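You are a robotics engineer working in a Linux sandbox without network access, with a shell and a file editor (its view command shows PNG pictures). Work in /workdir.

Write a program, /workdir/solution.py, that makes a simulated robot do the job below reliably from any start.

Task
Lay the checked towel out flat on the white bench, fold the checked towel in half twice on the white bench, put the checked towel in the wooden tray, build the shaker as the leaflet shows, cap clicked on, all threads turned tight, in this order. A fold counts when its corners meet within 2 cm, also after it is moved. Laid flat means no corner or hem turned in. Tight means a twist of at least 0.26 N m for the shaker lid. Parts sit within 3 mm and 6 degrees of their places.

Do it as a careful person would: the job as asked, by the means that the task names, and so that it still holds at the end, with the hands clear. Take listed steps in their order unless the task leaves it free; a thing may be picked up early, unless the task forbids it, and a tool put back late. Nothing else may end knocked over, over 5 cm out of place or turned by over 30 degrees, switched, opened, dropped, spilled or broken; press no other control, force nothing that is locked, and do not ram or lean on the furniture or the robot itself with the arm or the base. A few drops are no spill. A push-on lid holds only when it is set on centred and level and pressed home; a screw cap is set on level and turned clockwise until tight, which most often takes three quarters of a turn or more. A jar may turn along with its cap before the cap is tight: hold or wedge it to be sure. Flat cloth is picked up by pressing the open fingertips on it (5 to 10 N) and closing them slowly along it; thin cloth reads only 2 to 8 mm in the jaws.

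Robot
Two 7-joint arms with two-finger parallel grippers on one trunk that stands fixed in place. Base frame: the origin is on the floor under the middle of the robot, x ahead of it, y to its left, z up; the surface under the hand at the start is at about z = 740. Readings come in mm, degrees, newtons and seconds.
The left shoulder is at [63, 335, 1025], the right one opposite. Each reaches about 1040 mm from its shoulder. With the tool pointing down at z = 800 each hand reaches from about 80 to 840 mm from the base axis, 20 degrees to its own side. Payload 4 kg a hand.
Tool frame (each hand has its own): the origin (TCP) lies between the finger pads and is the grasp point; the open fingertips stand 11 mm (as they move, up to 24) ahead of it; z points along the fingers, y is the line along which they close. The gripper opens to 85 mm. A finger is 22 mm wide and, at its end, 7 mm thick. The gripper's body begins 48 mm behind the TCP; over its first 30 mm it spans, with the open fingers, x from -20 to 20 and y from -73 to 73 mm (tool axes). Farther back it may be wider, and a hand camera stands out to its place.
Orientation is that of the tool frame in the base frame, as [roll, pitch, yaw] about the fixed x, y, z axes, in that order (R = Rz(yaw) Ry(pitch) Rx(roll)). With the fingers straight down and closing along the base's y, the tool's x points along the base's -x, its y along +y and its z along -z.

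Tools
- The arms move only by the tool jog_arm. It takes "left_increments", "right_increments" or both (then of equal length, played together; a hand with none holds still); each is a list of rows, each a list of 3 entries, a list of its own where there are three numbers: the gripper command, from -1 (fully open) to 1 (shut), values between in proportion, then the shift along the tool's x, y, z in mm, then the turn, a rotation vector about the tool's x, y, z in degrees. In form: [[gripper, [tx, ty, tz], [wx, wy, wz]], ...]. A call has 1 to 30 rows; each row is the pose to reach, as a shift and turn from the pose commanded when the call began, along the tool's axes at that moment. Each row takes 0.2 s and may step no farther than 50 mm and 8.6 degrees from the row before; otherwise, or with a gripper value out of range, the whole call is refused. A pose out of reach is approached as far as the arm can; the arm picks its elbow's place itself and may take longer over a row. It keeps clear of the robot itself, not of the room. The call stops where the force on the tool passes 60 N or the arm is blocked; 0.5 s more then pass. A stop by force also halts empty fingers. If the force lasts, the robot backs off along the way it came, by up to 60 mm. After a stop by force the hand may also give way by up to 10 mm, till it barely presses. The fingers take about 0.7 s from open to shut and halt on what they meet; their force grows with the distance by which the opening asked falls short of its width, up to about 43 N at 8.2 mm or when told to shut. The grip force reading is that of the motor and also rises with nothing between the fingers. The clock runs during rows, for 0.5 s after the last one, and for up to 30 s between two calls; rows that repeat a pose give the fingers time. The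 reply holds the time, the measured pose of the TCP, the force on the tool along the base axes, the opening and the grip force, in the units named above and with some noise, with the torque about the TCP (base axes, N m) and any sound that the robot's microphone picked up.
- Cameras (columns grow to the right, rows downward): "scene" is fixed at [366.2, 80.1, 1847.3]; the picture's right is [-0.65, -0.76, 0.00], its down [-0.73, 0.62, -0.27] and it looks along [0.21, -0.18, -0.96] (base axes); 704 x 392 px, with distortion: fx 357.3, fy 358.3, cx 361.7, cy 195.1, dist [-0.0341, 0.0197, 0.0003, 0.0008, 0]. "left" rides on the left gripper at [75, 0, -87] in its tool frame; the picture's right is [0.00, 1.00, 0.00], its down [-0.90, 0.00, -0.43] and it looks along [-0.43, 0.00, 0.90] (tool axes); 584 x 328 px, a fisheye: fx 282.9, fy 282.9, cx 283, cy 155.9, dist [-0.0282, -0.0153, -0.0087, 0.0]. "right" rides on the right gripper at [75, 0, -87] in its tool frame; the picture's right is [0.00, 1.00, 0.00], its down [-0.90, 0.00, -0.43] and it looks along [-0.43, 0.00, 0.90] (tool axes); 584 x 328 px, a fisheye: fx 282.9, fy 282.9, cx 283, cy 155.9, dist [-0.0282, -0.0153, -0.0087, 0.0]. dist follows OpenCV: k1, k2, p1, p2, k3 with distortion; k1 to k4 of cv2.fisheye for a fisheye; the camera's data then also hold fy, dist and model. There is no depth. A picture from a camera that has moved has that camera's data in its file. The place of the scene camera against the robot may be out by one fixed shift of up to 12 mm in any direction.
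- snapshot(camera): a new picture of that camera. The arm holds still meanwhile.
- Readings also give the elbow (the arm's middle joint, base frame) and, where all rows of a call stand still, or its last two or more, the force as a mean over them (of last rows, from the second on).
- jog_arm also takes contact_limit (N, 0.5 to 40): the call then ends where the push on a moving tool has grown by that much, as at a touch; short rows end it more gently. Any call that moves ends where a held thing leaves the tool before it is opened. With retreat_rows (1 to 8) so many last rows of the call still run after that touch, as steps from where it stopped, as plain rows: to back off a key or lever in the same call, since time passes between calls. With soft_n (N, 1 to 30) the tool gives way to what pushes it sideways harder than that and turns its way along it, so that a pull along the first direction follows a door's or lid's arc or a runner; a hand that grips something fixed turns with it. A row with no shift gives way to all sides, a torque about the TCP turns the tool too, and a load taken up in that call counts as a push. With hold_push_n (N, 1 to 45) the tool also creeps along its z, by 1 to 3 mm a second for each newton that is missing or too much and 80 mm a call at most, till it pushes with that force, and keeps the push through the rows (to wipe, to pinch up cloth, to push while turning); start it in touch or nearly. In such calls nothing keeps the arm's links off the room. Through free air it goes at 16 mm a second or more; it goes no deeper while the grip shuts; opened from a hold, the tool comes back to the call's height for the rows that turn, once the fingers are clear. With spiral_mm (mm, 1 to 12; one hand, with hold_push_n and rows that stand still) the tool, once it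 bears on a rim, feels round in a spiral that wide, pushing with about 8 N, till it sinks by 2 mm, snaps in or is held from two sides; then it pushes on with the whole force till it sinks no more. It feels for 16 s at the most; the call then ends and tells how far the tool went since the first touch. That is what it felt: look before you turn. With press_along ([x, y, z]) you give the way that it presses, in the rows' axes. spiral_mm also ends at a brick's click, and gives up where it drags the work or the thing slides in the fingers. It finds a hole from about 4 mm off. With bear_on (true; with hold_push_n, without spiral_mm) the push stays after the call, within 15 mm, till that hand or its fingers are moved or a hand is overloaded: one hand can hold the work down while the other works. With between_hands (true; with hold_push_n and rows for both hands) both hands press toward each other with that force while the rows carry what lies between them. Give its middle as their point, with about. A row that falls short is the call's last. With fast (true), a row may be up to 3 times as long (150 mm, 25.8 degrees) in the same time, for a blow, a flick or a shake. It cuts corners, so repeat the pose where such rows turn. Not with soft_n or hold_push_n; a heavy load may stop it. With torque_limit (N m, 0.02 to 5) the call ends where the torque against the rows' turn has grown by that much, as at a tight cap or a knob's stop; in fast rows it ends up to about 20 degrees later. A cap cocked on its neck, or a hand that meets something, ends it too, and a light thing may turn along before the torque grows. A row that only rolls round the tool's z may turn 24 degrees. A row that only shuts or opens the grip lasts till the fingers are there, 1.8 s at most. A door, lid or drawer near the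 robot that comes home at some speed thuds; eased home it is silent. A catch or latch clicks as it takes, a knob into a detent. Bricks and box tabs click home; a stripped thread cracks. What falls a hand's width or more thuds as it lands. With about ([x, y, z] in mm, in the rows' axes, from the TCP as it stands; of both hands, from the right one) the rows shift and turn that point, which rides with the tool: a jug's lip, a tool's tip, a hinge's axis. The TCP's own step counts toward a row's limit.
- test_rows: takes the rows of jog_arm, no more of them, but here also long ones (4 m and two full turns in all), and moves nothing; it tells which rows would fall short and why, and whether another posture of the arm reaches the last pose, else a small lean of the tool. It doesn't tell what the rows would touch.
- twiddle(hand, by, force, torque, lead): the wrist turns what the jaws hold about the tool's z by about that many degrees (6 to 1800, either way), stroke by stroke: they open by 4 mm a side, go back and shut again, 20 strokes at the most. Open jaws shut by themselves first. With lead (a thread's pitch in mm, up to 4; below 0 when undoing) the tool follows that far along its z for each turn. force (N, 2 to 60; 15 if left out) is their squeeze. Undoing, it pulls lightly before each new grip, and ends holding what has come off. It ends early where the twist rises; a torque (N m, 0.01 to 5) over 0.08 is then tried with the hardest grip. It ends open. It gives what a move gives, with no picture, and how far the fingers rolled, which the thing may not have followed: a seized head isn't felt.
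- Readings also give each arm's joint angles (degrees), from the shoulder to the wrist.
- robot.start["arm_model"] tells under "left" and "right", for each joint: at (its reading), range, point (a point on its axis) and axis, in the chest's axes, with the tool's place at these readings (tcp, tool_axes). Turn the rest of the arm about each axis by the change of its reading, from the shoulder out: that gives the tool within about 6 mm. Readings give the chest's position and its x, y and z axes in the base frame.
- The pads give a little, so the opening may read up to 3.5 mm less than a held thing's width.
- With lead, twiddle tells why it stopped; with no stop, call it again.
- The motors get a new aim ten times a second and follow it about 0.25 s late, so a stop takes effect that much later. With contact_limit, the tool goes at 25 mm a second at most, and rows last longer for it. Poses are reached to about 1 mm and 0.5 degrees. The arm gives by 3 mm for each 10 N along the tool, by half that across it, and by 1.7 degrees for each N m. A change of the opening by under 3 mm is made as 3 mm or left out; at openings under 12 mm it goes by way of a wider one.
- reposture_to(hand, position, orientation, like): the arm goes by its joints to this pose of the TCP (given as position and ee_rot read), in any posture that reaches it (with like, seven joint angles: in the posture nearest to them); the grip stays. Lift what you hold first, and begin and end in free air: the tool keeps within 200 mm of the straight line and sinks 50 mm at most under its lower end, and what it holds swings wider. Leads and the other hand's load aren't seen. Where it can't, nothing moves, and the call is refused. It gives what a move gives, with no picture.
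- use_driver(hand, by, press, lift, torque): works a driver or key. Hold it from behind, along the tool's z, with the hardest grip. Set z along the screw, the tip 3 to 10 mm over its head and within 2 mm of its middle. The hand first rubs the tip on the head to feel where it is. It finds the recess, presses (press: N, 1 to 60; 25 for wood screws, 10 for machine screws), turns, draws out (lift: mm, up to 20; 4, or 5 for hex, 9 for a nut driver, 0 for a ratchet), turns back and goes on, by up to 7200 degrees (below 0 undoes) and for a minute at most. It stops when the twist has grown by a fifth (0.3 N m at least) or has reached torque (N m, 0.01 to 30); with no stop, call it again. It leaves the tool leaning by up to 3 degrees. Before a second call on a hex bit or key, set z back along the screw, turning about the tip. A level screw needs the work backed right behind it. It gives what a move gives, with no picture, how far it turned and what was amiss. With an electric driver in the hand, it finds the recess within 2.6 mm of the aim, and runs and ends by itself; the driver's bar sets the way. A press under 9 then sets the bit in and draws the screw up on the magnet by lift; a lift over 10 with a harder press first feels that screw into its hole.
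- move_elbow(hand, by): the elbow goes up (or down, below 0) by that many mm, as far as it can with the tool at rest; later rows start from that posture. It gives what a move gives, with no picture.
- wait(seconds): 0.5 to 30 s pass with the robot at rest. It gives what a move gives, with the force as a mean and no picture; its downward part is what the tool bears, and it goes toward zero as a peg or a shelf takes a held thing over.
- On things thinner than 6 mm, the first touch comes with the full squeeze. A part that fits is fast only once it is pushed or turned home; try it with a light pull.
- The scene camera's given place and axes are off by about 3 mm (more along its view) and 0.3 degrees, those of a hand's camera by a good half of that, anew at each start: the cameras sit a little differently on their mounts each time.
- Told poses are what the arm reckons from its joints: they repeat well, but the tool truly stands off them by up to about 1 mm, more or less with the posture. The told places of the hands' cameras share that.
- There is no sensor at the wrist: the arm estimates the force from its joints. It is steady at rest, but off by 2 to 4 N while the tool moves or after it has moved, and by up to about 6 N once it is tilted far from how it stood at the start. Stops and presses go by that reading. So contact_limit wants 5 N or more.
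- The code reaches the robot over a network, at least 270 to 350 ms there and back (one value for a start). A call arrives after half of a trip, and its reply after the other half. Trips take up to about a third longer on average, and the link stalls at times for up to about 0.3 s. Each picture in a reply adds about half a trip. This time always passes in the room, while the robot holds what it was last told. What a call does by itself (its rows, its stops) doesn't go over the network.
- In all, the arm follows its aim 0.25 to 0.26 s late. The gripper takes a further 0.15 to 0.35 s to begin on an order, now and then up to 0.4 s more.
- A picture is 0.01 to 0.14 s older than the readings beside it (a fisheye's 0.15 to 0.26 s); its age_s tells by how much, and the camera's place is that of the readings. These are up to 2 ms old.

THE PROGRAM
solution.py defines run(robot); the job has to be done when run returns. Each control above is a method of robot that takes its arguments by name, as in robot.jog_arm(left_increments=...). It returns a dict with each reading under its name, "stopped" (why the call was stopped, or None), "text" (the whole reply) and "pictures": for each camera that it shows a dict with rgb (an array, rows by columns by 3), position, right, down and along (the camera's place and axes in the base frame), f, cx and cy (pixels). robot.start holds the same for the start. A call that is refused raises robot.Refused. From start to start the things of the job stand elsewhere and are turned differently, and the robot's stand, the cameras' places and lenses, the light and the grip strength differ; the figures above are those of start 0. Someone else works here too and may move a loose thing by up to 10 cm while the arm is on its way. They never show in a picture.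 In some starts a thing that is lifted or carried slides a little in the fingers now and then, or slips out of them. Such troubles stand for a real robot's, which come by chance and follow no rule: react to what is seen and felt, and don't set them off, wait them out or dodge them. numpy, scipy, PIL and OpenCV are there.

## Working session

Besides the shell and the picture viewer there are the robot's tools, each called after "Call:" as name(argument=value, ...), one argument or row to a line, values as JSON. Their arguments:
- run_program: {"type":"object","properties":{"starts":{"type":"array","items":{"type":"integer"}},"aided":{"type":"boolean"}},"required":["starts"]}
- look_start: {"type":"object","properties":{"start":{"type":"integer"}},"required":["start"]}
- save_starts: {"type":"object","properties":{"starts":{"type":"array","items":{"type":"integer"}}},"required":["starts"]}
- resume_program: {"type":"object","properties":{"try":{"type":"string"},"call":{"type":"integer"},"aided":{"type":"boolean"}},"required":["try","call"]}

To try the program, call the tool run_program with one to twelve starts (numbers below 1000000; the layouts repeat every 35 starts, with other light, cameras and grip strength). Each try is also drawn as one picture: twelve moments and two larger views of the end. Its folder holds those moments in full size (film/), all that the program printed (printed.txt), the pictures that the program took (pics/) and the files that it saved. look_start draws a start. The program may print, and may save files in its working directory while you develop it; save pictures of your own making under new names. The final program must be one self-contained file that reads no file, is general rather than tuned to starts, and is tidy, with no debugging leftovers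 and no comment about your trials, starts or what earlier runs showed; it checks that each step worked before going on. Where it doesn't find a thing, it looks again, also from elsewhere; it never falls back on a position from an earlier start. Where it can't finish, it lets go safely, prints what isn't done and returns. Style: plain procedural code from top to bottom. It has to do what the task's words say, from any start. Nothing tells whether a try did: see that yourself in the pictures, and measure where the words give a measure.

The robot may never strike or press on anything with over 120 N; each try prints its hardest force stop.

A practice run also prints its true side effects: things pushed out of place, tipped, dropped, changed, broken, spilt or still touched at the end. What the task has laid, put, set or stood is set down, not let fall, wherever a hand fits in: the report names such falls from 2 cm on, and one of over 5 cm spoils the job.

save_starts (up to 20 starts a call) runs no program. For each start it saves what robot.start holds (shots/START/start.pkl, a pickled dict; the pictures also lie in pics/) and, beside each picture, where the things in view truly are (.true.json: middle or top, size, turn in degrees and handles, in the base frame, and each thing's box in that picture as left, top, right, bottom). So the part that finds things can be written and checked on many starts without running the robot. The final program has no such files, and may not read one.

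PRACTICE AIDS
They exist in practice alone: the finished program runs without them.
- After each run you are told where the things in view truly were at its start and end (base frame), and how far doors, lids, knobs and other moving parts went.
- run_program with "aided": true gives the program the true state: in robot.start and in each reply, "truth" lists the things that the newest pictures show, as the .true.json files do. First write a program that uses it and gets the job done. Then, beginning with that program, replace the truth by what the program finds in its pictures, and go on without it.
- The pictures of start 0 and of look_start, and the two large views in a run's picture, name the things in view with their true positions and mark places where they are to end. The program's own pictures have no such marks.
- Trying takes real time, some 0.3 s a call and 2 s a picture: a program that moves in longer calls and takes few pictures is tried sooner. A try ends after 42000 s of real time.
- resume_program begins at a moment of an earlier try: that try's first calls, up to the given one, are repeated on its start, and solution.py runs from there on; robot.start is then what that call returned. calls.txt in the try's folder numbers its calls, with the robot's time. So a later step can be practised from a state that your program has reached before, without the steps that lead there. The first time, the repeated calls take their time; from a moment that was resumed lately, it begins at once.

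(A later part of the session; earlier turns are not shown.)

```bash
cd /workdir; cat src/c_towel.py
```

```text
# ---------------------------------------------------------------- holding cloth

def clamp(hands):
    """Shuts the fingers with their full force, which they only reach once they are off the bench."""
    play({hand: [here(hand, 6), here(hand, 6, 3 * UP), here(hand, 0, 3 * UP), here(hand, 0, 3 * UP)] for hand in hands})
    for _ in range(3):
        weak = [hand for hand in hands if now["reply"][hand + "_finger_force"] < 19]
        if weak:
            play({hand: [here(hand, gap(hand) + 4, UP), here(hand, 0, UP), here(hand, 0, UP)] for hand in weak})


def pinch(spots, opening):
    """Presses the open fingertips on the cloth at {hand: (place, yaw)} and closes them along it."""
    aim.update({hand: (yaw, UPRIGHT) for hand, (place, yaw) in spots.items()})
    tilts = {hand: level_tilt(hand, np.r_[place, TOP + 8], yaw) for hand, (place, yaw) in spots.items()}
    log("    >> tilts", {hand: round(float(np.linalg.norm(t))) for hand, t in tilts.items()})  #dev
    glide({hand: by_tips(hand, np.r_[place, TOP + 60], yaw, tilts[hand], opening) for hand, (place, yaw) in spots.items()})
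    for opening in (opening, opening + 6, opening + 12):
        goals = {hand: by_tips(hand, np.r_[place, TOP + 8], yaw, tilts[hand], opening) for hand, (place, yaw) in spots.items()}
        play({hand: line(pos(hand), rot(hand), *goal, step=99, count=3) + [goal] * 2 for hand, goal in goals.items()})
        closing = [opening] * 3 + list(np.linspace(opening, 13, (opening - 8) // 5))
        bear({hand: [here(hand, g, rot(hand)[:, 2] * (tip_reach(opening) - tip_reach(g))) for g in closing] for hand in spots}, 7)
        clamp(list(spots))
        spots = {hand: spots[hand] for hand in spots if gap(hand) < 0.5}
        if not spots:
            return
        play({hand: [here(hand, opening + 6)] * 2 for hand in spots})
    raise Trouble("the fingers did not catch the towel")


def sweep(goals, count, power=1.0, yaws=None, tilt=None):
    """Carries pinched cloth to {hand: fingertips}, starting and ending softly. With a power over 1 it goes across early."""
    progress = np.cumsum(np.convolve(np.ones(count), np.ones(4))) / (4 * count)
    paths = {}
    for hand, goal in goals.items():
        start, (yaw0, tilt0) = tip(hand), aim[hand]
        aim[hand] = yaw1, tilt1 = yaws[hand] if yaws else yaw0, tilt0 if tilt is None else tilt
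        offset = turn_vector(rot(hand) @ by_tips(hand, start, yaw0, tilt0)[1].T)
        paths[hand] = []
        for s in progress:
            tips = start + (goal - start) * [1 - (1 - s) ** power, 1 - (1 - s) ** power, s]
            r = by_tips(hand, tips, yaw0 + (yaw1 - yaw0) * s, np.multiply(tilt0, 1 - s) + np.multiply(tilt1, s))[1]
            r = turn(offset * (1 - s)) @ r
            paths[hand].append((tips - 24 * r[:, 2], r, 0))
    play(paths)
    check_held(goals)


def check_held(hands):
    if any(gap(hand) < 0.4 for hand in hands):
        raise Trouble("the towel slipped out of the fingers")


def has_layers(hand, count):
    return 0.9 * count - 0.2 < gap(hand) < count + 3.3


def let_go(hands, opening, rise=80):
    play({hand: [here(hand, opening)] * 3 + line(pos(hand), rot(hand), *here(hand, opening, (UP - rot(hand)[:, 2]) * rise / 2), count=5)
          for hand in hands})


def scoop(hand, place, inward, opening):
    """Takes the cloth by an edge that lies on the bench: one finger holds it down while the other slides in under it."""
    def pose(g, lead=0):
        tilt = np.cross(np.r_[inward, 0], UP) * min(10, math.degrees(math.asin(2 / (g + 7))))
        p, r, _ = by_tips(hand, np.r_[place + inward * (opening - 10 - g / 2), TOP + 9], yaw_across(inward, 0), tilt, g)
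        return p, r, max(13, g - lead)
    first = pose(opening)
    move(hand, first[0] + 40 * UP, first[1], opening)
    if move(hand, first[0], step=8, contact_limit=12):
        return False
    tw("scoop", hand)  #dev
    closing = [pose(g, 5) for g in np.linspace(opening, 13, (opening - 8) // 5)]
    bear({hand: [first] * 3 + closing}, 10, press_along=downward(hand))
    clamp([hand])
    log("    >> scoop", gap(hand))  #dev
    tw("scooped", hand)  #dev
    return has_layers(hand, 2)


def grip_overhang(hand, place, inward, r, opening, way, bite, layers):
    """Takes a hem that hangs over the bench's edge by its two faces, or else lets it be. The lower fingertip follows way: (inward, z)."""
    side = np.sign(r[:2, 1] @ inward)
    drift = 1.3 * (r[:2, 2] - inward * (r[:2, 2] @ inward)) / -r[2, 2]

    def pose(s, z, g=opening):
        return by_finger(np.r_[place + inward * s + drift * (TOP + 8 - z), z], r, g, side)
    entry = pose(*way[0])
    move(hand, pose(way[0][0], TOP + 50)[0], r, opening)
    move(hand, pose(way[0][0], TOP + 8)[0])
    if move(hand, entry[0], step=5, contact_limit=10):
        deepest = way[0][1] + pos(hand)[2] - entry[0][2] + 2
        log("    !! deepest", deepest)  #dev
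        if deepest > TOP - 10:
            raise Trouble("there is no room for the fingers beside the bench")
        way = [(s, max(z, deepest)) for s, z in way]
    play({hand: line(pos(hand), rot(hand), *pose(*way[1]), count=3) + [pose(*point) for point in way[2:] + way[-1:]]})
    tw("under", hand)  #dev
    last, z = way[-1]
    closing = [pose(last + (bite - last) * s, z, opening + (13 - opening) * s) for s in np.linspace(0, 1, 13)]
    play({hand: jaws_first(closing) + [pose(bite, z, 0)] * 3})
    if now["reply"][hand + "_finger_force"] < 19:
        clamp([hand])
    log("    >> overhang", gap(hand))  #dev
    if has_layers(hand, layers):
        return True
    tw("missed", hand)  #dev
    play({hand: jaws_first(closing[::-1]) + [pose(*point) for point in way[-1:] + way[::-1]] + [pose(way[0][0], TOP + 50)]})
    return False


def slide_off(hand, way, opening):
    """Opens a little, with the lower finger kept still, draws the fingers out along this way and lifts them."""
    tips, r = tip(hand), rot(hand)
    shifts = [np.multiply(way, s) for s in (0, 0, 0, *range(0, 50, 5))]
    play({hand: [by_finger(tips + shift, r, opening, -1) for shift in shifts + [shifts[-1] + z * UP for z in (15, 50)]]})


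# ---------------------------------------------------------------- the towel

LONG, WIDE = 452.0, 314.0
X1, X3 = 42, 32  #dev


def look_pose(hand, centre):
    """A pose beside centre from which the hand's camera looks straight down."""
    side = 1 if hand == "left" else -1
    return np.r_[centre + [0, side * 165], TOP + 260], turn([-25 * side, 0, 0]) @ down(-90 * side), 85


def hover(centre):
    goals = {hand: look_pose(hand, np.array(centre, float)) for hand in HANDS}
    for hand in reversed(HANDS):
        if np.linalg.norm(turn_vector(goals[hand][1] @ rot(hand).T)) > 50:
            swing(hand, *goals[hand][:2])
    glide(goals)


def look_down(centre):
    hover(centre)
    return [snap(hand) for hand in HANDS]


def find_scene():
    """Finds the towel, the bench's front edge, the foot of the leaflet and the tray."""
    first = [prepared(now["robot"].start["pictures"][hand], 85) for hand in HANDS]
    if now["reply"]["right_joint angles"][1] < 0 or now["reply"]["right_elbow"][1] < -450:
        call("move_elbow", hand="right", by=120)
    swing("left", [430, 200, 1080], down(-120))
    first.append(snap("left"))
    outline = towel_outline(first, (550, -100), 450)
    centres = [(520, -100), (520, 80), (520, -250)]
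    if outline is not None:
        centres.insert(0, outline.mean(0))
    for _ in range(6):
        centre = centres.pop(0)
        mark("start")  #dev
        pics = look_down(centre)
        outline = towel_outline(pics, centre, 330)
        if outline is not None and np.linalg.norm(outline.mean(0) - centre) < 25:
            break
        if outline is not None:
            centres.insert(0, outline.mean(0))
        if not centres:
            raise Trouble("the towel was not found")
    if outline is None:
        raise Trouble("the towel was not found")
    middle, near = outline.mean(0), outline[:, 0].min()
    edge = front_edge(pics, middle[1], near - 150, near + 25) or front_edge(look_down(centre - [80, 0]), middle[1], near - 220, near + 25)
    if edge is None:
        raise Trouble("the bench's edge was not found")
    scene.update(middle=middle, outline=outline, edge=edge, foot=leaflet_foot(pics, middle[1], edge + 385, edge + 560))
    scene["tray"] = tray_pose(first + pics, middle + [30, 320], edge) or look_at_tray(middle + [30, 320])
    log("    >> scene", middle.round(), round(edge, 1), [round(scene["foot"](middle[1] + y)) for y in (-156, 156)], scene["tray"])  #dev
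    return pics


def look_at_tray(guess):
    for shift in ((0, -50), (0, 70), (110, 0), (-90, 0)):
        p = np.r_[guess + shift, TOP + 280]
        swing("left", p, lean("left", p, -90))
        mark("tray")  #dev
        tray = tray_pose([snap("left")], guess, scene["edge"])
        if tray:
            log("    >> tray", tray)  #dev
            return tray
    raise Trouble("the tray was not found")


def tray_rim(near, far):
    """The y of the tray's rightmost point between these distances from the bench's edge."""
    centre, angle = scene["tray"]
    corners = [centre + (a * heading(angle) + b * heading(angle + 90))[:2] for a, b in ((-145, 110), (-145, -110), (145, -110), (145, 110))]
    rim = np.vstack([np.linspace(a, b, 40) for a, b in zip(corners, corners[1:])])
    return rim[(rim[:, 0] > scene["edge"] + near) & (rim[:, 0] < scene["edge"] + far), 1].min(initial=1000)


def nudge_tray():
    """Slides the tray a little to the left where it leaves the towel too little room. Tells whether it did."""
    need = min(40, scene["middle"][1] + max(191 - tray_rim(-50, 240), 161 - tray_rim(-50, LONG + 13)))
    log("    >> nudge", round(need))  #dev
    if need < 8:
        return False
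    centre, angle = scene["tray"]
    pose = lambda s, z: by_tips("left", np.r_[centre, TOP + z] + s * heading(angle + 90), angle - 90, opening=85)
    move("left", *pose(60, 140))
    move("left", *pose(60, 16), step=20)
    move("left", *pose(93 + need, 16), step=6, contact_limit=25)
    play({"left": [here("left", 85, shift) for shift in ((0, -12, 0), (0, -12, 120))]})
    scene["tray"] = look_at_tray(centre + [0, need])
    return True


def nudge_leaflet():
    """Slides the leaflet a little back where it leaves the towel too little room. Tells whether it did."""
    ys = {"left": scene["middle"][1] + 50, "right": scene["middle"][1] - 140}
    need = {hand: np.clip(scene["edge"] + LONG - 5 - scene["foot"](y), -14, 36) for hand, y in ys.items()}
    log("    >> leaflet", need)  #dev
    if max(need.values()) < 18:
        return False
    hover(scene["middle"])

    def pose(hand, s, z):
        side = 1 if hand == "left" else -1
        return by_tips(hand, np.array([scene["foot"](ys[hand]) - 7 + s, ys[hand], TOP + z + 3]), -90 * side, (-20 * side, 0, 0))
    play({hand: [pose(hand, -40, 90), pose(hand, -14, 30), pose(hand, -14, 9), pose(hand, -14, 9)] for hand in HANDS})
    tw("leaflet", "left")  #dev
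    play({hand: line(pos(hand), rot(hand), *pose(hand, need[hand], 9), count=10) for hand in HANDS}, contact_limit=12)
    tw("leaflet pushed", "left")  #dev
    play({hand: [here(hand, 0, shift) for shift in ((-10, 0, 8), (-50, 0, 90))] for hand in HANDS})
    return True


def pinch_row(cells, row, left, right, opening):
    """Pinches the towel with both hands, at these offsets (away, to the left) from the two outer squares of a row."""
    a, b = check_at(cells, row, 7)[0], check_at(cells, row, 0)[0]
    across = unit(a - b)
    axes = np.array([-left_of(across), across])
    pinch({"left": (a + left @ axes, yaw_across(axes[0], -90)), "right": (b + right @ axes, yaw_across(axes[0], 90))}, opening)


def lay_back(y, longer):
    """Lifts the pinched towel, so that its flaps fall open, and lays it down with its far hem first. It hangs longer by {hand: mm}."""
    near = min(scene["edge"], math.sqrt(700 ** 2 - (SHOULDER["left"][1] - y - 135) ** 2) - 237)
    left, right = tip("left"), tip("right")
    sides = {"left": left[1], "right": right[1] + 4}
    sweep({hand: np.array([left[0] - 33, sides[hand], TOP + 290 + longer[hand]]) for hand in HANDS}, 12, yaws={"left": -90, "right": 90})
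    y -= (sides["left"] + sides["right"]) / 2
    sweep({hand: np.array([near + 380, y + sides[hand], TOP + 270 + longer[hand]]) for hand in HANDS}, 7)
    sweep({hand: np.array([near + 125 - longer[hand], y + sides[hand], TOP + 35 + 0.7 * longer[hand]]) for hand in HANDS}, 14, 1.35)
    let_go(HANDS, 45)


def shake_out(pics, y):
    """Takes the crumpled towel at two squares on its far side and lays it down anew."""
    outline = towel_outline(pics, scene["middle"], 330)
    if outline is None:
        raise Trouble("the towel was lost from sight")
    dots = np.array([p for pic in pics for p in dark_checks(pic, TOP + 4)])

    def square(offset):
        nearest = dots[np.linalg.norm(dots - outline.mean(0) - offset, axis=1).argmin()]
        return dots[np.linalg.norm(dots - nearest, axis=1) < 14].mean(0)
    pinch({"left": (square((34, 129)) + [14.5, -5], -90), "right": (square((72, -140)) + [8, -18], 90)}, 50)
    lay_back(y - 18, {"left": 0, "right": 35})


def drape(cells, reach, y, far):
    """Hangs the towel by the ends of its far hem in front of the bench, and draws it up over the edge till that hem is at far."""
    def hold(columns, aside):
        seen = [column for column in columns if (0, column) in cells] or columns[:1]
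        column = next((column for column in seen if reach[column] >= 22), seen[0])
        return 14 if reach[column] >= 22 else -5, aside if column == columns[0] else PITCH * (column - columns[0])
    edge = scene["edge"]
    holds = {"left": hold((7, 6, 5), -5), "right": hold((0, 1, 2), -19)}
    pinch_row(cells, 0, holds["left"], holds["right"], 46)
    span = 7 * PITCH + holds["left"][1] - holds["right"][1]
    span = np.clip(np.linalg.norm(tip("left") - tip("right")), span - 8, span + 1)
    sides = {"left": y + span / 2, "right": y - span / 2}
    to = lambda x, z, way: {hand: np.array([x, sides[hand], z]) + way * (holds[hand][0] - 14) for hand in HANDS}
    sweep(to(edge - 25, TOP + 445, UP), 22, 0.8, {"left": -90, "right": 90})
    sweep(to(edge - 20, TOP + 260, UP), 6)
    sweep(to(far - 32, TOP + 25, heading(0)), 22)
    sweep(to(far - 32, TOP + 8, heading(0)), 2)
    play({hand: [here(hand, 14, (x, 0, 0)) for x in (0, 0, 5.5, 11, 16.5, 22)]
          + [here(hand, 30, (22 - 17 * s, 0, 70 * s)) for s in (0.25, 0.5, 0.75, 1)] for hand in HANDS})


def row_counts(cells, rows):
    return np.array([sum((row, column) in cells for column in range(8)) for row in range(rows)])


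def lies_flat(cells, reach, least, far):
    """All rows of squares show, but for one that hangs over the bench's edge, and the far hem runs out fully in at least so many columns."""
    counts = row_counts(cells, 11)
    if counts[:10].min() < 6 or counts[:10].sum() < 77 or ((reach >= 22) & (reach <= 40)).sum() < least:
        return False
    return counts[10] >= 5 or check_at(cells, 10, 4)[0][0] < scene["edge"] + 10 and check_at(cells, 0, 4)[0][0] > far - 58


def lay_flat(pics):
    y = min(scene["middle"][1] + 8, tray_rim(-50, LONG + 13) - WIDE / 2 - 12)
    far = min(scene["foot"](y - WIDE / 2) + 2, scene["foot"](y + WIDE / 2) + 2, scene["edge"] + LONG + 13)
    cells, reach = {}, None
    for attempt in range(8):
        counts = row_counts(cells, 10)
        try:
            if counts[7:].sum() >= 16:
                mark("l1")  #dev
                pinch_row(cells, 6, (0, -13), (0, -10), 46)
                lay_back(y, {"left": 35, "right": 35})
            elif counts[:4].sum() >= 18:
                mark("flat")  #dev
                drape(cells, reach, y, far)
            else:
                mark("l1")  #dev
                shake_out(pics, y)
        except Trouble:
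            log("    !! flat step failed")  #dev
            let_go_safely()
        pics = look_down((scene["edge"] + 215, y))
        cells = scene["cells"] = lattice(pics, TOP + 2.5)
        reach = hem_reach(pics, cells) if cells else None
        log("    >> rows", row_counts(cells, 11), reach)  #dev
        if lies_flat(cells, reach, 5 - attempt // 2, far):
            return
    raise Trouble("the towel would not lie flat")


def fold_across():
    """Lifts the towel by its middle line, so that it hangs doubled, and draws it on to the bench with its hems overhanging."""
    edge = scene["edge"]
    y = min(scene["middle"][1] + 8, tray_rim(-50, 240) - 186)
    pinch_row(scene["cells"], 5, (4, -13), (6, -10), 44)
    span, skew = np.linalg.norm(tip("left") - tip("right")), 10
    left = y + WIDE / 2 - 18
    to = lambda x, z: {"left": np.array([x, left, z]), "right": np.array([x, left - span, z])}
    sweep(to(tip("left")[0], TOP + 250), 10, yaws={"left": -90, "right": 90})
    sweep(to(edge - 40, TOP + 250), 9)
    sweep(to(edge - 20, TOP + 160), 4)
    goals, slant = to(edge + 184, TOP + 12), math.degrees(skew / span)
    goals["right"][0] += skew
    sweep(goals, 18, yaws={"left": slant - 90, "right": slant + 90}, tilt=(0, 20, 0))
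    let_go(HANDS, 30)
    for shift in (165, 130):
        mark("f1")  #dev
        scene["views"] = look_down((max(edge + shift, 235 + shift), y))
        scene["cells"] = lattice(scene["views"], TOP + 6)
        counts = row_counts(scene["cells"], 8)
        log("    >> rows", counts)  #dev
        if counts[1:5].sum() >= 26 and counts[6:].sum() <= 3:
            return
    raise Trouble("the first fold is not even")


def carry(goals, rolls, count):
    """Carries the flap to {hand: fingertips}, while the hands roll to {hand: roll}."""
    paths = {}
    for hand, goal in goals.items():
        start, roll = tip(hand), now[hand + " roll"]
        offset = turn_vector(rot(hand) @ rolled(hand, start, roll).T)
        paths[hand] = []
        for s in np.arange(1, count + 1) / count:
            tips = start + (goal - start) * s
            r = turn(offset * (1 - s)) @ rolled(hand, tips, roll + (rolls[hand] - roll) * s)
            paths[hand].append((tips - 24 * r[:, 2], r, 0))
        now[hand + " roll"] = rolls[hand]
    play(paths)
    check_held(goals)


def take_left_side(cells):
    """The left hand takes the two overhanging corners and lifts the left edge by them. Then the right takes the far end of that edge."""
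    edge, ahead, leftward = scene["edge"], np.array([1.0, 0]), np.array([0, 1.0])
    square, away, across = check_at(cells, 5, 7)
    side = (square + 13 * across)[1]
    corner = np.array([edge - 16, side - 6 + stripes_end(scene["views"][0], np.array([edge - 2, side]), ahead, leftward)])
    log("    >> left side", round(corner[1] + 6 - side))  #dev
    above = np.r_[corner + 20, TOP + 120]
    swing("left", above, rolled("left", above, -28, 12))
    square = check_at(cells, 0, 7)[0]
    above = np.r_[square + [0, -145], TOP + 190]
    swing("right", above, lean("right", above, 0))
    play({"right": [by_tips("right", np.r_[square - 20 * away - 30 * across, TOP + z], 0, (0, 15, 0)) for z in (60, 60, 30, 12, 12)]})
    bear({"right": [here("right", 0)] * 4}, 9, press_along=downward("right"), bear_on=True)
    way = [(-16, TOP - 41), (16, TOP - 40), (16, TOP - 25), (19, TOP - 8), (26, TOP + 7)]
    r = rolled("left", np.r_[corner, TOP], -28, 12)
    if not any(grip_overhang("left", corner + shift, -leftward, r, 85, way, 35, 2) for shift in ((0, 0), (1, 4), (2, -4), (0, 9))):
        raise Trouble("the fingers did not catch the two corners")
    tw("c shut", "left")  #dev
    move("right", pos("right") + 25 * UP, step=10)
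    now.update({"left roll": -28, "right roll": 0})
    carry({"left": tip("left") + [3 - 75 * rot("left")[0, 2], -13, 53]}, {"left": -15}, 6)
    for attempt in range(5):
        above = np.r_[square + [0, -10], TOP + 120]
        move("right", above, lean("right", above, 0), 80)
        mark("rod")  #dev
        seen = end_check(snap("right"), square, ahead, leftward, 11)
        log("    >> rod end moved", None if seen is None else (seen - square).round())  #dev
        if seen is not None and (seen - square)[1] > -20 and np.linalg.norm(seen - square) < 45:
            square = seen
        place = square - 10 * away + (5 - min(attempt, 3)) * across
        place[1] = max(place[1] - 4, min(place[1], tray_rim(place[0] - edge - 14, place[0] - edge + 14) - 26))
        if scoop("right", place, -across, 44):
            return
        let_go(["right"], 44, 40)
    raise Trouble("the fingers did not catch the end of the fold")


def slid_by(pics, corner, along):
    """How far the lower half has slid to the left at its near and its far end, going by its outer squares."""
    dots = np.array([p for pic in pics for p in dark_checks(pic, TOP + 4)]).reshape(-1, 2) - corner
    ahead, off = dots @ along, dots @ left_of(along) - 32
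    outer = (off > -24) & (off < 7) & (ahead > 5) & (ahead < 240) & (dots[:, 0] + corner[0] > scene["edge"] + 10)
    halves = [off[outer & half] for half in (ahead < 120, ahead >= 120)]
    log("    >> outer", [h.round() for h in halves])  #dev
    return [np.median(half if len(half) else off[outer]) if outer.any() else 0 for half in halves]


def lower_corners(y):
    """The two right corners of the half that lies on the bench, which are expected at about this y."""
    ahead, leftward = np.array([1.0, 0]), np.array([0, 1.0])
    mark("f2 top")  #dev
    near = end_check(snap("left"), np.array([scene["edge"] + 30, y + 36]), -ahead, -leftward)
    far = end_check(snap("right"), np.array([scene["edge"] + 235, y + 30]), ahead, -leftward)
    log("    >> base", near, far)  #dev
    if near is None and far is None:
        raise Trouble("the towel's lower half was not seen")
    near, far = far - [203, -20] if near is None else near, near + [203, -20] if far is None else far
    along = unit(far - near)
    return near - 25 * along - 32 * left_of(along), far + 3 * along - 32 * left_of(along)


def fold_along():
    """Turns the left half over on to the right one like a page, and aims it at where the lower corners are seen."""
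    square, away, across = check_at(scene["cells"], 5, 0)
    near = square - 22 * away - 32 * across
    take_left_side(scene["cells"])
    edge, span = scene["edge"], np.linalg.norm(tip("right") - tip("left")) + 1

    def flap(x, y, z, far_y, far_z, left_roll, right_roll, count):
        far = np.array([x + math.sqrt(span ** 2 - (far_y - y) ** 2 - (far_z - z) ** 2), far_y, TOP + far_z])
        carry({"left": np.array([x, y, TOP + z]), "right": far}, {"left": left_roll, "right": right_roll}, count)
    y = tip("right")[1] - 8
    rest = max(min(tray_rim(-50, 240) - 222, scene["middle"][1] - 36), near[1] + 30)
    flap(edge + X1, y, 55, y + 4, 50, -15, -10, 6)
    span = np.clip(span + 11, 204, 211)
    flap(edge + X1, rest + 245, 74, rest + 268, 76, -10, -5, 8)
    flap(edge + X3, rest + 174, 130, rest + 192, 129, 0, 0, 6)
    near, far = lower_corners(rest)

    def approach(short, z, far_z, roll, count):
        log("    >> corners", near.round(), far.round())  #dev
        flap(near[0] + 9, near[1] + 37 + short, z, far[1] + 34 + short, far_z, roll, roll * 8 / 7, count)
    approach(128, 127, 130, 0, 2)
    approach(92, 100, 123, 13, 4)
    for step in ((52, 62, 102, 26, 5), (22, 36, 72, 31, 4)):
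        approach(*step)
        mark("f2 pull")  #dev
        slid = slid_by([snap(hand) for hand in HANDS], near, unit(far - near))
        near, far = near + [0, slid[0]], far + [0, slid[1]]
    for step in ((7, 21, 44, 34, 3), (1, 14, 22, 35, 2)):
        approach(*step)
        along = unit(far - near)
        mark("f2 low")  #dev
        near = near + [0, 1.5 - stripes_end(snap("left"), near + along * max(-2, edge - 6 - near[0]), along, -left_of(along))]
    approach(0, 12, 15, 35, 2)
    tw("f2 laid", "left")  #dev
    slide_off("right", (0.15, -0.8, 0.5), 26)
    tw("f2 far off", "right")  #dev
    slide_off("left", (-1, 0, 0), 13)
    tw("f2 open", "left")  #dev
    above = np.r_[max(near[0] + 80, 380), near[1] + 300, TOP + 220]
    move("left", above, lean("left", above, 0), 85)
    scene["packet"] = near, unit(far - near)
    check_packet(near)


def check_packet(corner):
    """The squares of the top layer must lie in rows that end about over this corner of the lower one."""
    middle = corner + [LONG / 4, WIDE / 4]
    for shift, height in ((25, 230), (-20, 190), (-60, 150)):
        p = np.r_[middle + [shift, 0], TOP + height]
        move("right", p, lean("right", p, 0), 85)
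        mark("packet")  #dev
        pic = snap("right")
        cells = lattice([pic], TOP + 9)
        rows = np.flatnonzero(row_counts(cells, 8) >= 2)
        log("    >> packet", row_counts(cells, 8))  #dev
        if 3 <= len(rows) <= 6 and np.linalg.norm(check_at(cells, rows[-1], 0)[0] - corner - [33, 0]) < 55:
            return
    if towel_outline([pic], middle, 200) is None:
        raise Trouble("the folded towel was not found")
    print("The folded towel's top layer is not smooth.")


def take_packet(r):
    """The right hand slides the packet a little over the bench's edge, and the left takes all its layers there."""
    edge, (corner, along) = scene["edge"], scene["packet"]
    x, y = corner + along * LONG / 2 + left_of(along) * (WIDE / 4 - 5) + [32, 0]
    aside, above = np.array([x, y - 170, TOP + 220]), np.array([edge - 12, corner[1] + 30, TOP + 130])
    move("right", aside, lean("right", aside, 0), 70)
    swing("left", above, r)
    play({"right": [by_tips("right", np.array([x, y, TOP + z]), 0, opening=70) for z in (90, 60, 25, 8, 2, 2)]})
    free, overhang, shy = 17, 22, np.interp(edge, (230, 330), (6, 0))
    for _ in range(4):
        mark("t pushed")  #dev
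        pics = [snap("left")]
        while corner[0] > edge - overhang + 3 and len(pics) < 5:
            short = corner[0] - edge + overhang
            log("    >> short", round(short), corner.round())  #dev
            shifts = np.linspace(0, short + free, 3 + int(short + free) // 4)
            play({"right": [here("right", 70, (-shift, 0, 0)) for shift in (*shifts[1:], shifts[-1])]})
            pics.append(snap("left"))
            corner, free = corner + checks_shift(pics[-2:], corner + [50, 45], (-0.8 * short, 0)), 0
        log("    >> hem", corner.round())  #dev
        deep = min(edge - 7 - corner[0], 27)
        depth = 22 if deep < 21 or edge < 260 else 32
        way = [(-12, TOP - depth), (deep - shy, TOP - depth + 1), (deep - 0.7 * shy, TOP - depth / 2), (deep, TOP - 4), (deep + 5, TOP + 10)]
        if grip_overhang("left", corner + [0, 30], np.array([1.0, 0]), r, 85, way, deep + 9 + shy, 4):
            tw("t pinched", "left")  #dev
            play({"right": [here("right", 70, shift) for shift in ((6, 0, 8), (8, 0, 50), (40, -200, 190))]})
            return
        move("left", above)
        overhang = min(overhang + 5, 32, edge - 205)
    raise Trouble("the fingers did not catch all the layers")


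def put_in_tray():
    """Lifts the packet by its hems and draws it over the tray's far rim down into the tray."""
    centre, angle = scene["tray"] = look_at_tray(scene["tray"][0])
    slope = np.interp(scene["edge"], (230, 330), (30, 42))
    sideways = np.clip((-200 - scene["packet"][0][1]) / 4.7, 0, 16)

    def slant(yaw, back):
        return turn_vector(turn(heading(yaw + 90) * -back) @ turn(heading(yaw) * -sideways))
    take_packet(turn(slant(0, slope)) @ down(-90))
    aim["left"] = (-90, slant(0, slope))
    sweep({"left": np.r_[tip("left")[:2] + [170, 0], TOP + 290]}, 15, 0.8, tilt=slant(0, 0))
    along = heading(angle)[:2]
    sweep({"left": np.r_[centre + 160 * along, TOP + 290]}, 14, yaws={"left": angle - 90}, tilt=slant(angle, 0))
    tw("t hang", "left")  #dev
    sweep({"left": np.r_[centre + 160 * along, TOP + 255]}, 3)
    sweep({"left": np.r_[centre - 86 * along - 44 * left_of(along), TOP + 15]}, 22, 1.2, tilt=slant(angle, 30))
    tw("t laid", "left")  #dev
    tips, r = tip("left"), rot("left")
    side = np.sign(r[:2, 1] @ along)
    retreat = [(6, 0, 13), (6, 0, 13), (10, 0, 20), (10, 0, 26), (10, 0, 26)] + [(10 + 4 * k, 7 * k, 26) for k in range(1, 9)]
    play({"left": [by_finger(tips + np.r_[-along * back, z], r, opening, side) for back, z, opening in retreat]})
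    for shift in (-25, 30):
        p = np.r_[centre + [0, shift], TOP + 230]
        move("left", p, lean("left", p, -90), 85)
        mark("end")  #dev
        outline = towel_outline([snap("left")], centre, 220)
        log("    >> in tray", None if outline is None else (outline.mean(0) - centre).round())  #dev
        if outline is not None and np.linalg.norm(outline.mean(0) - centre) < 50:
            return
    raise Trouble("the towel does not lie well inside the tray")
```

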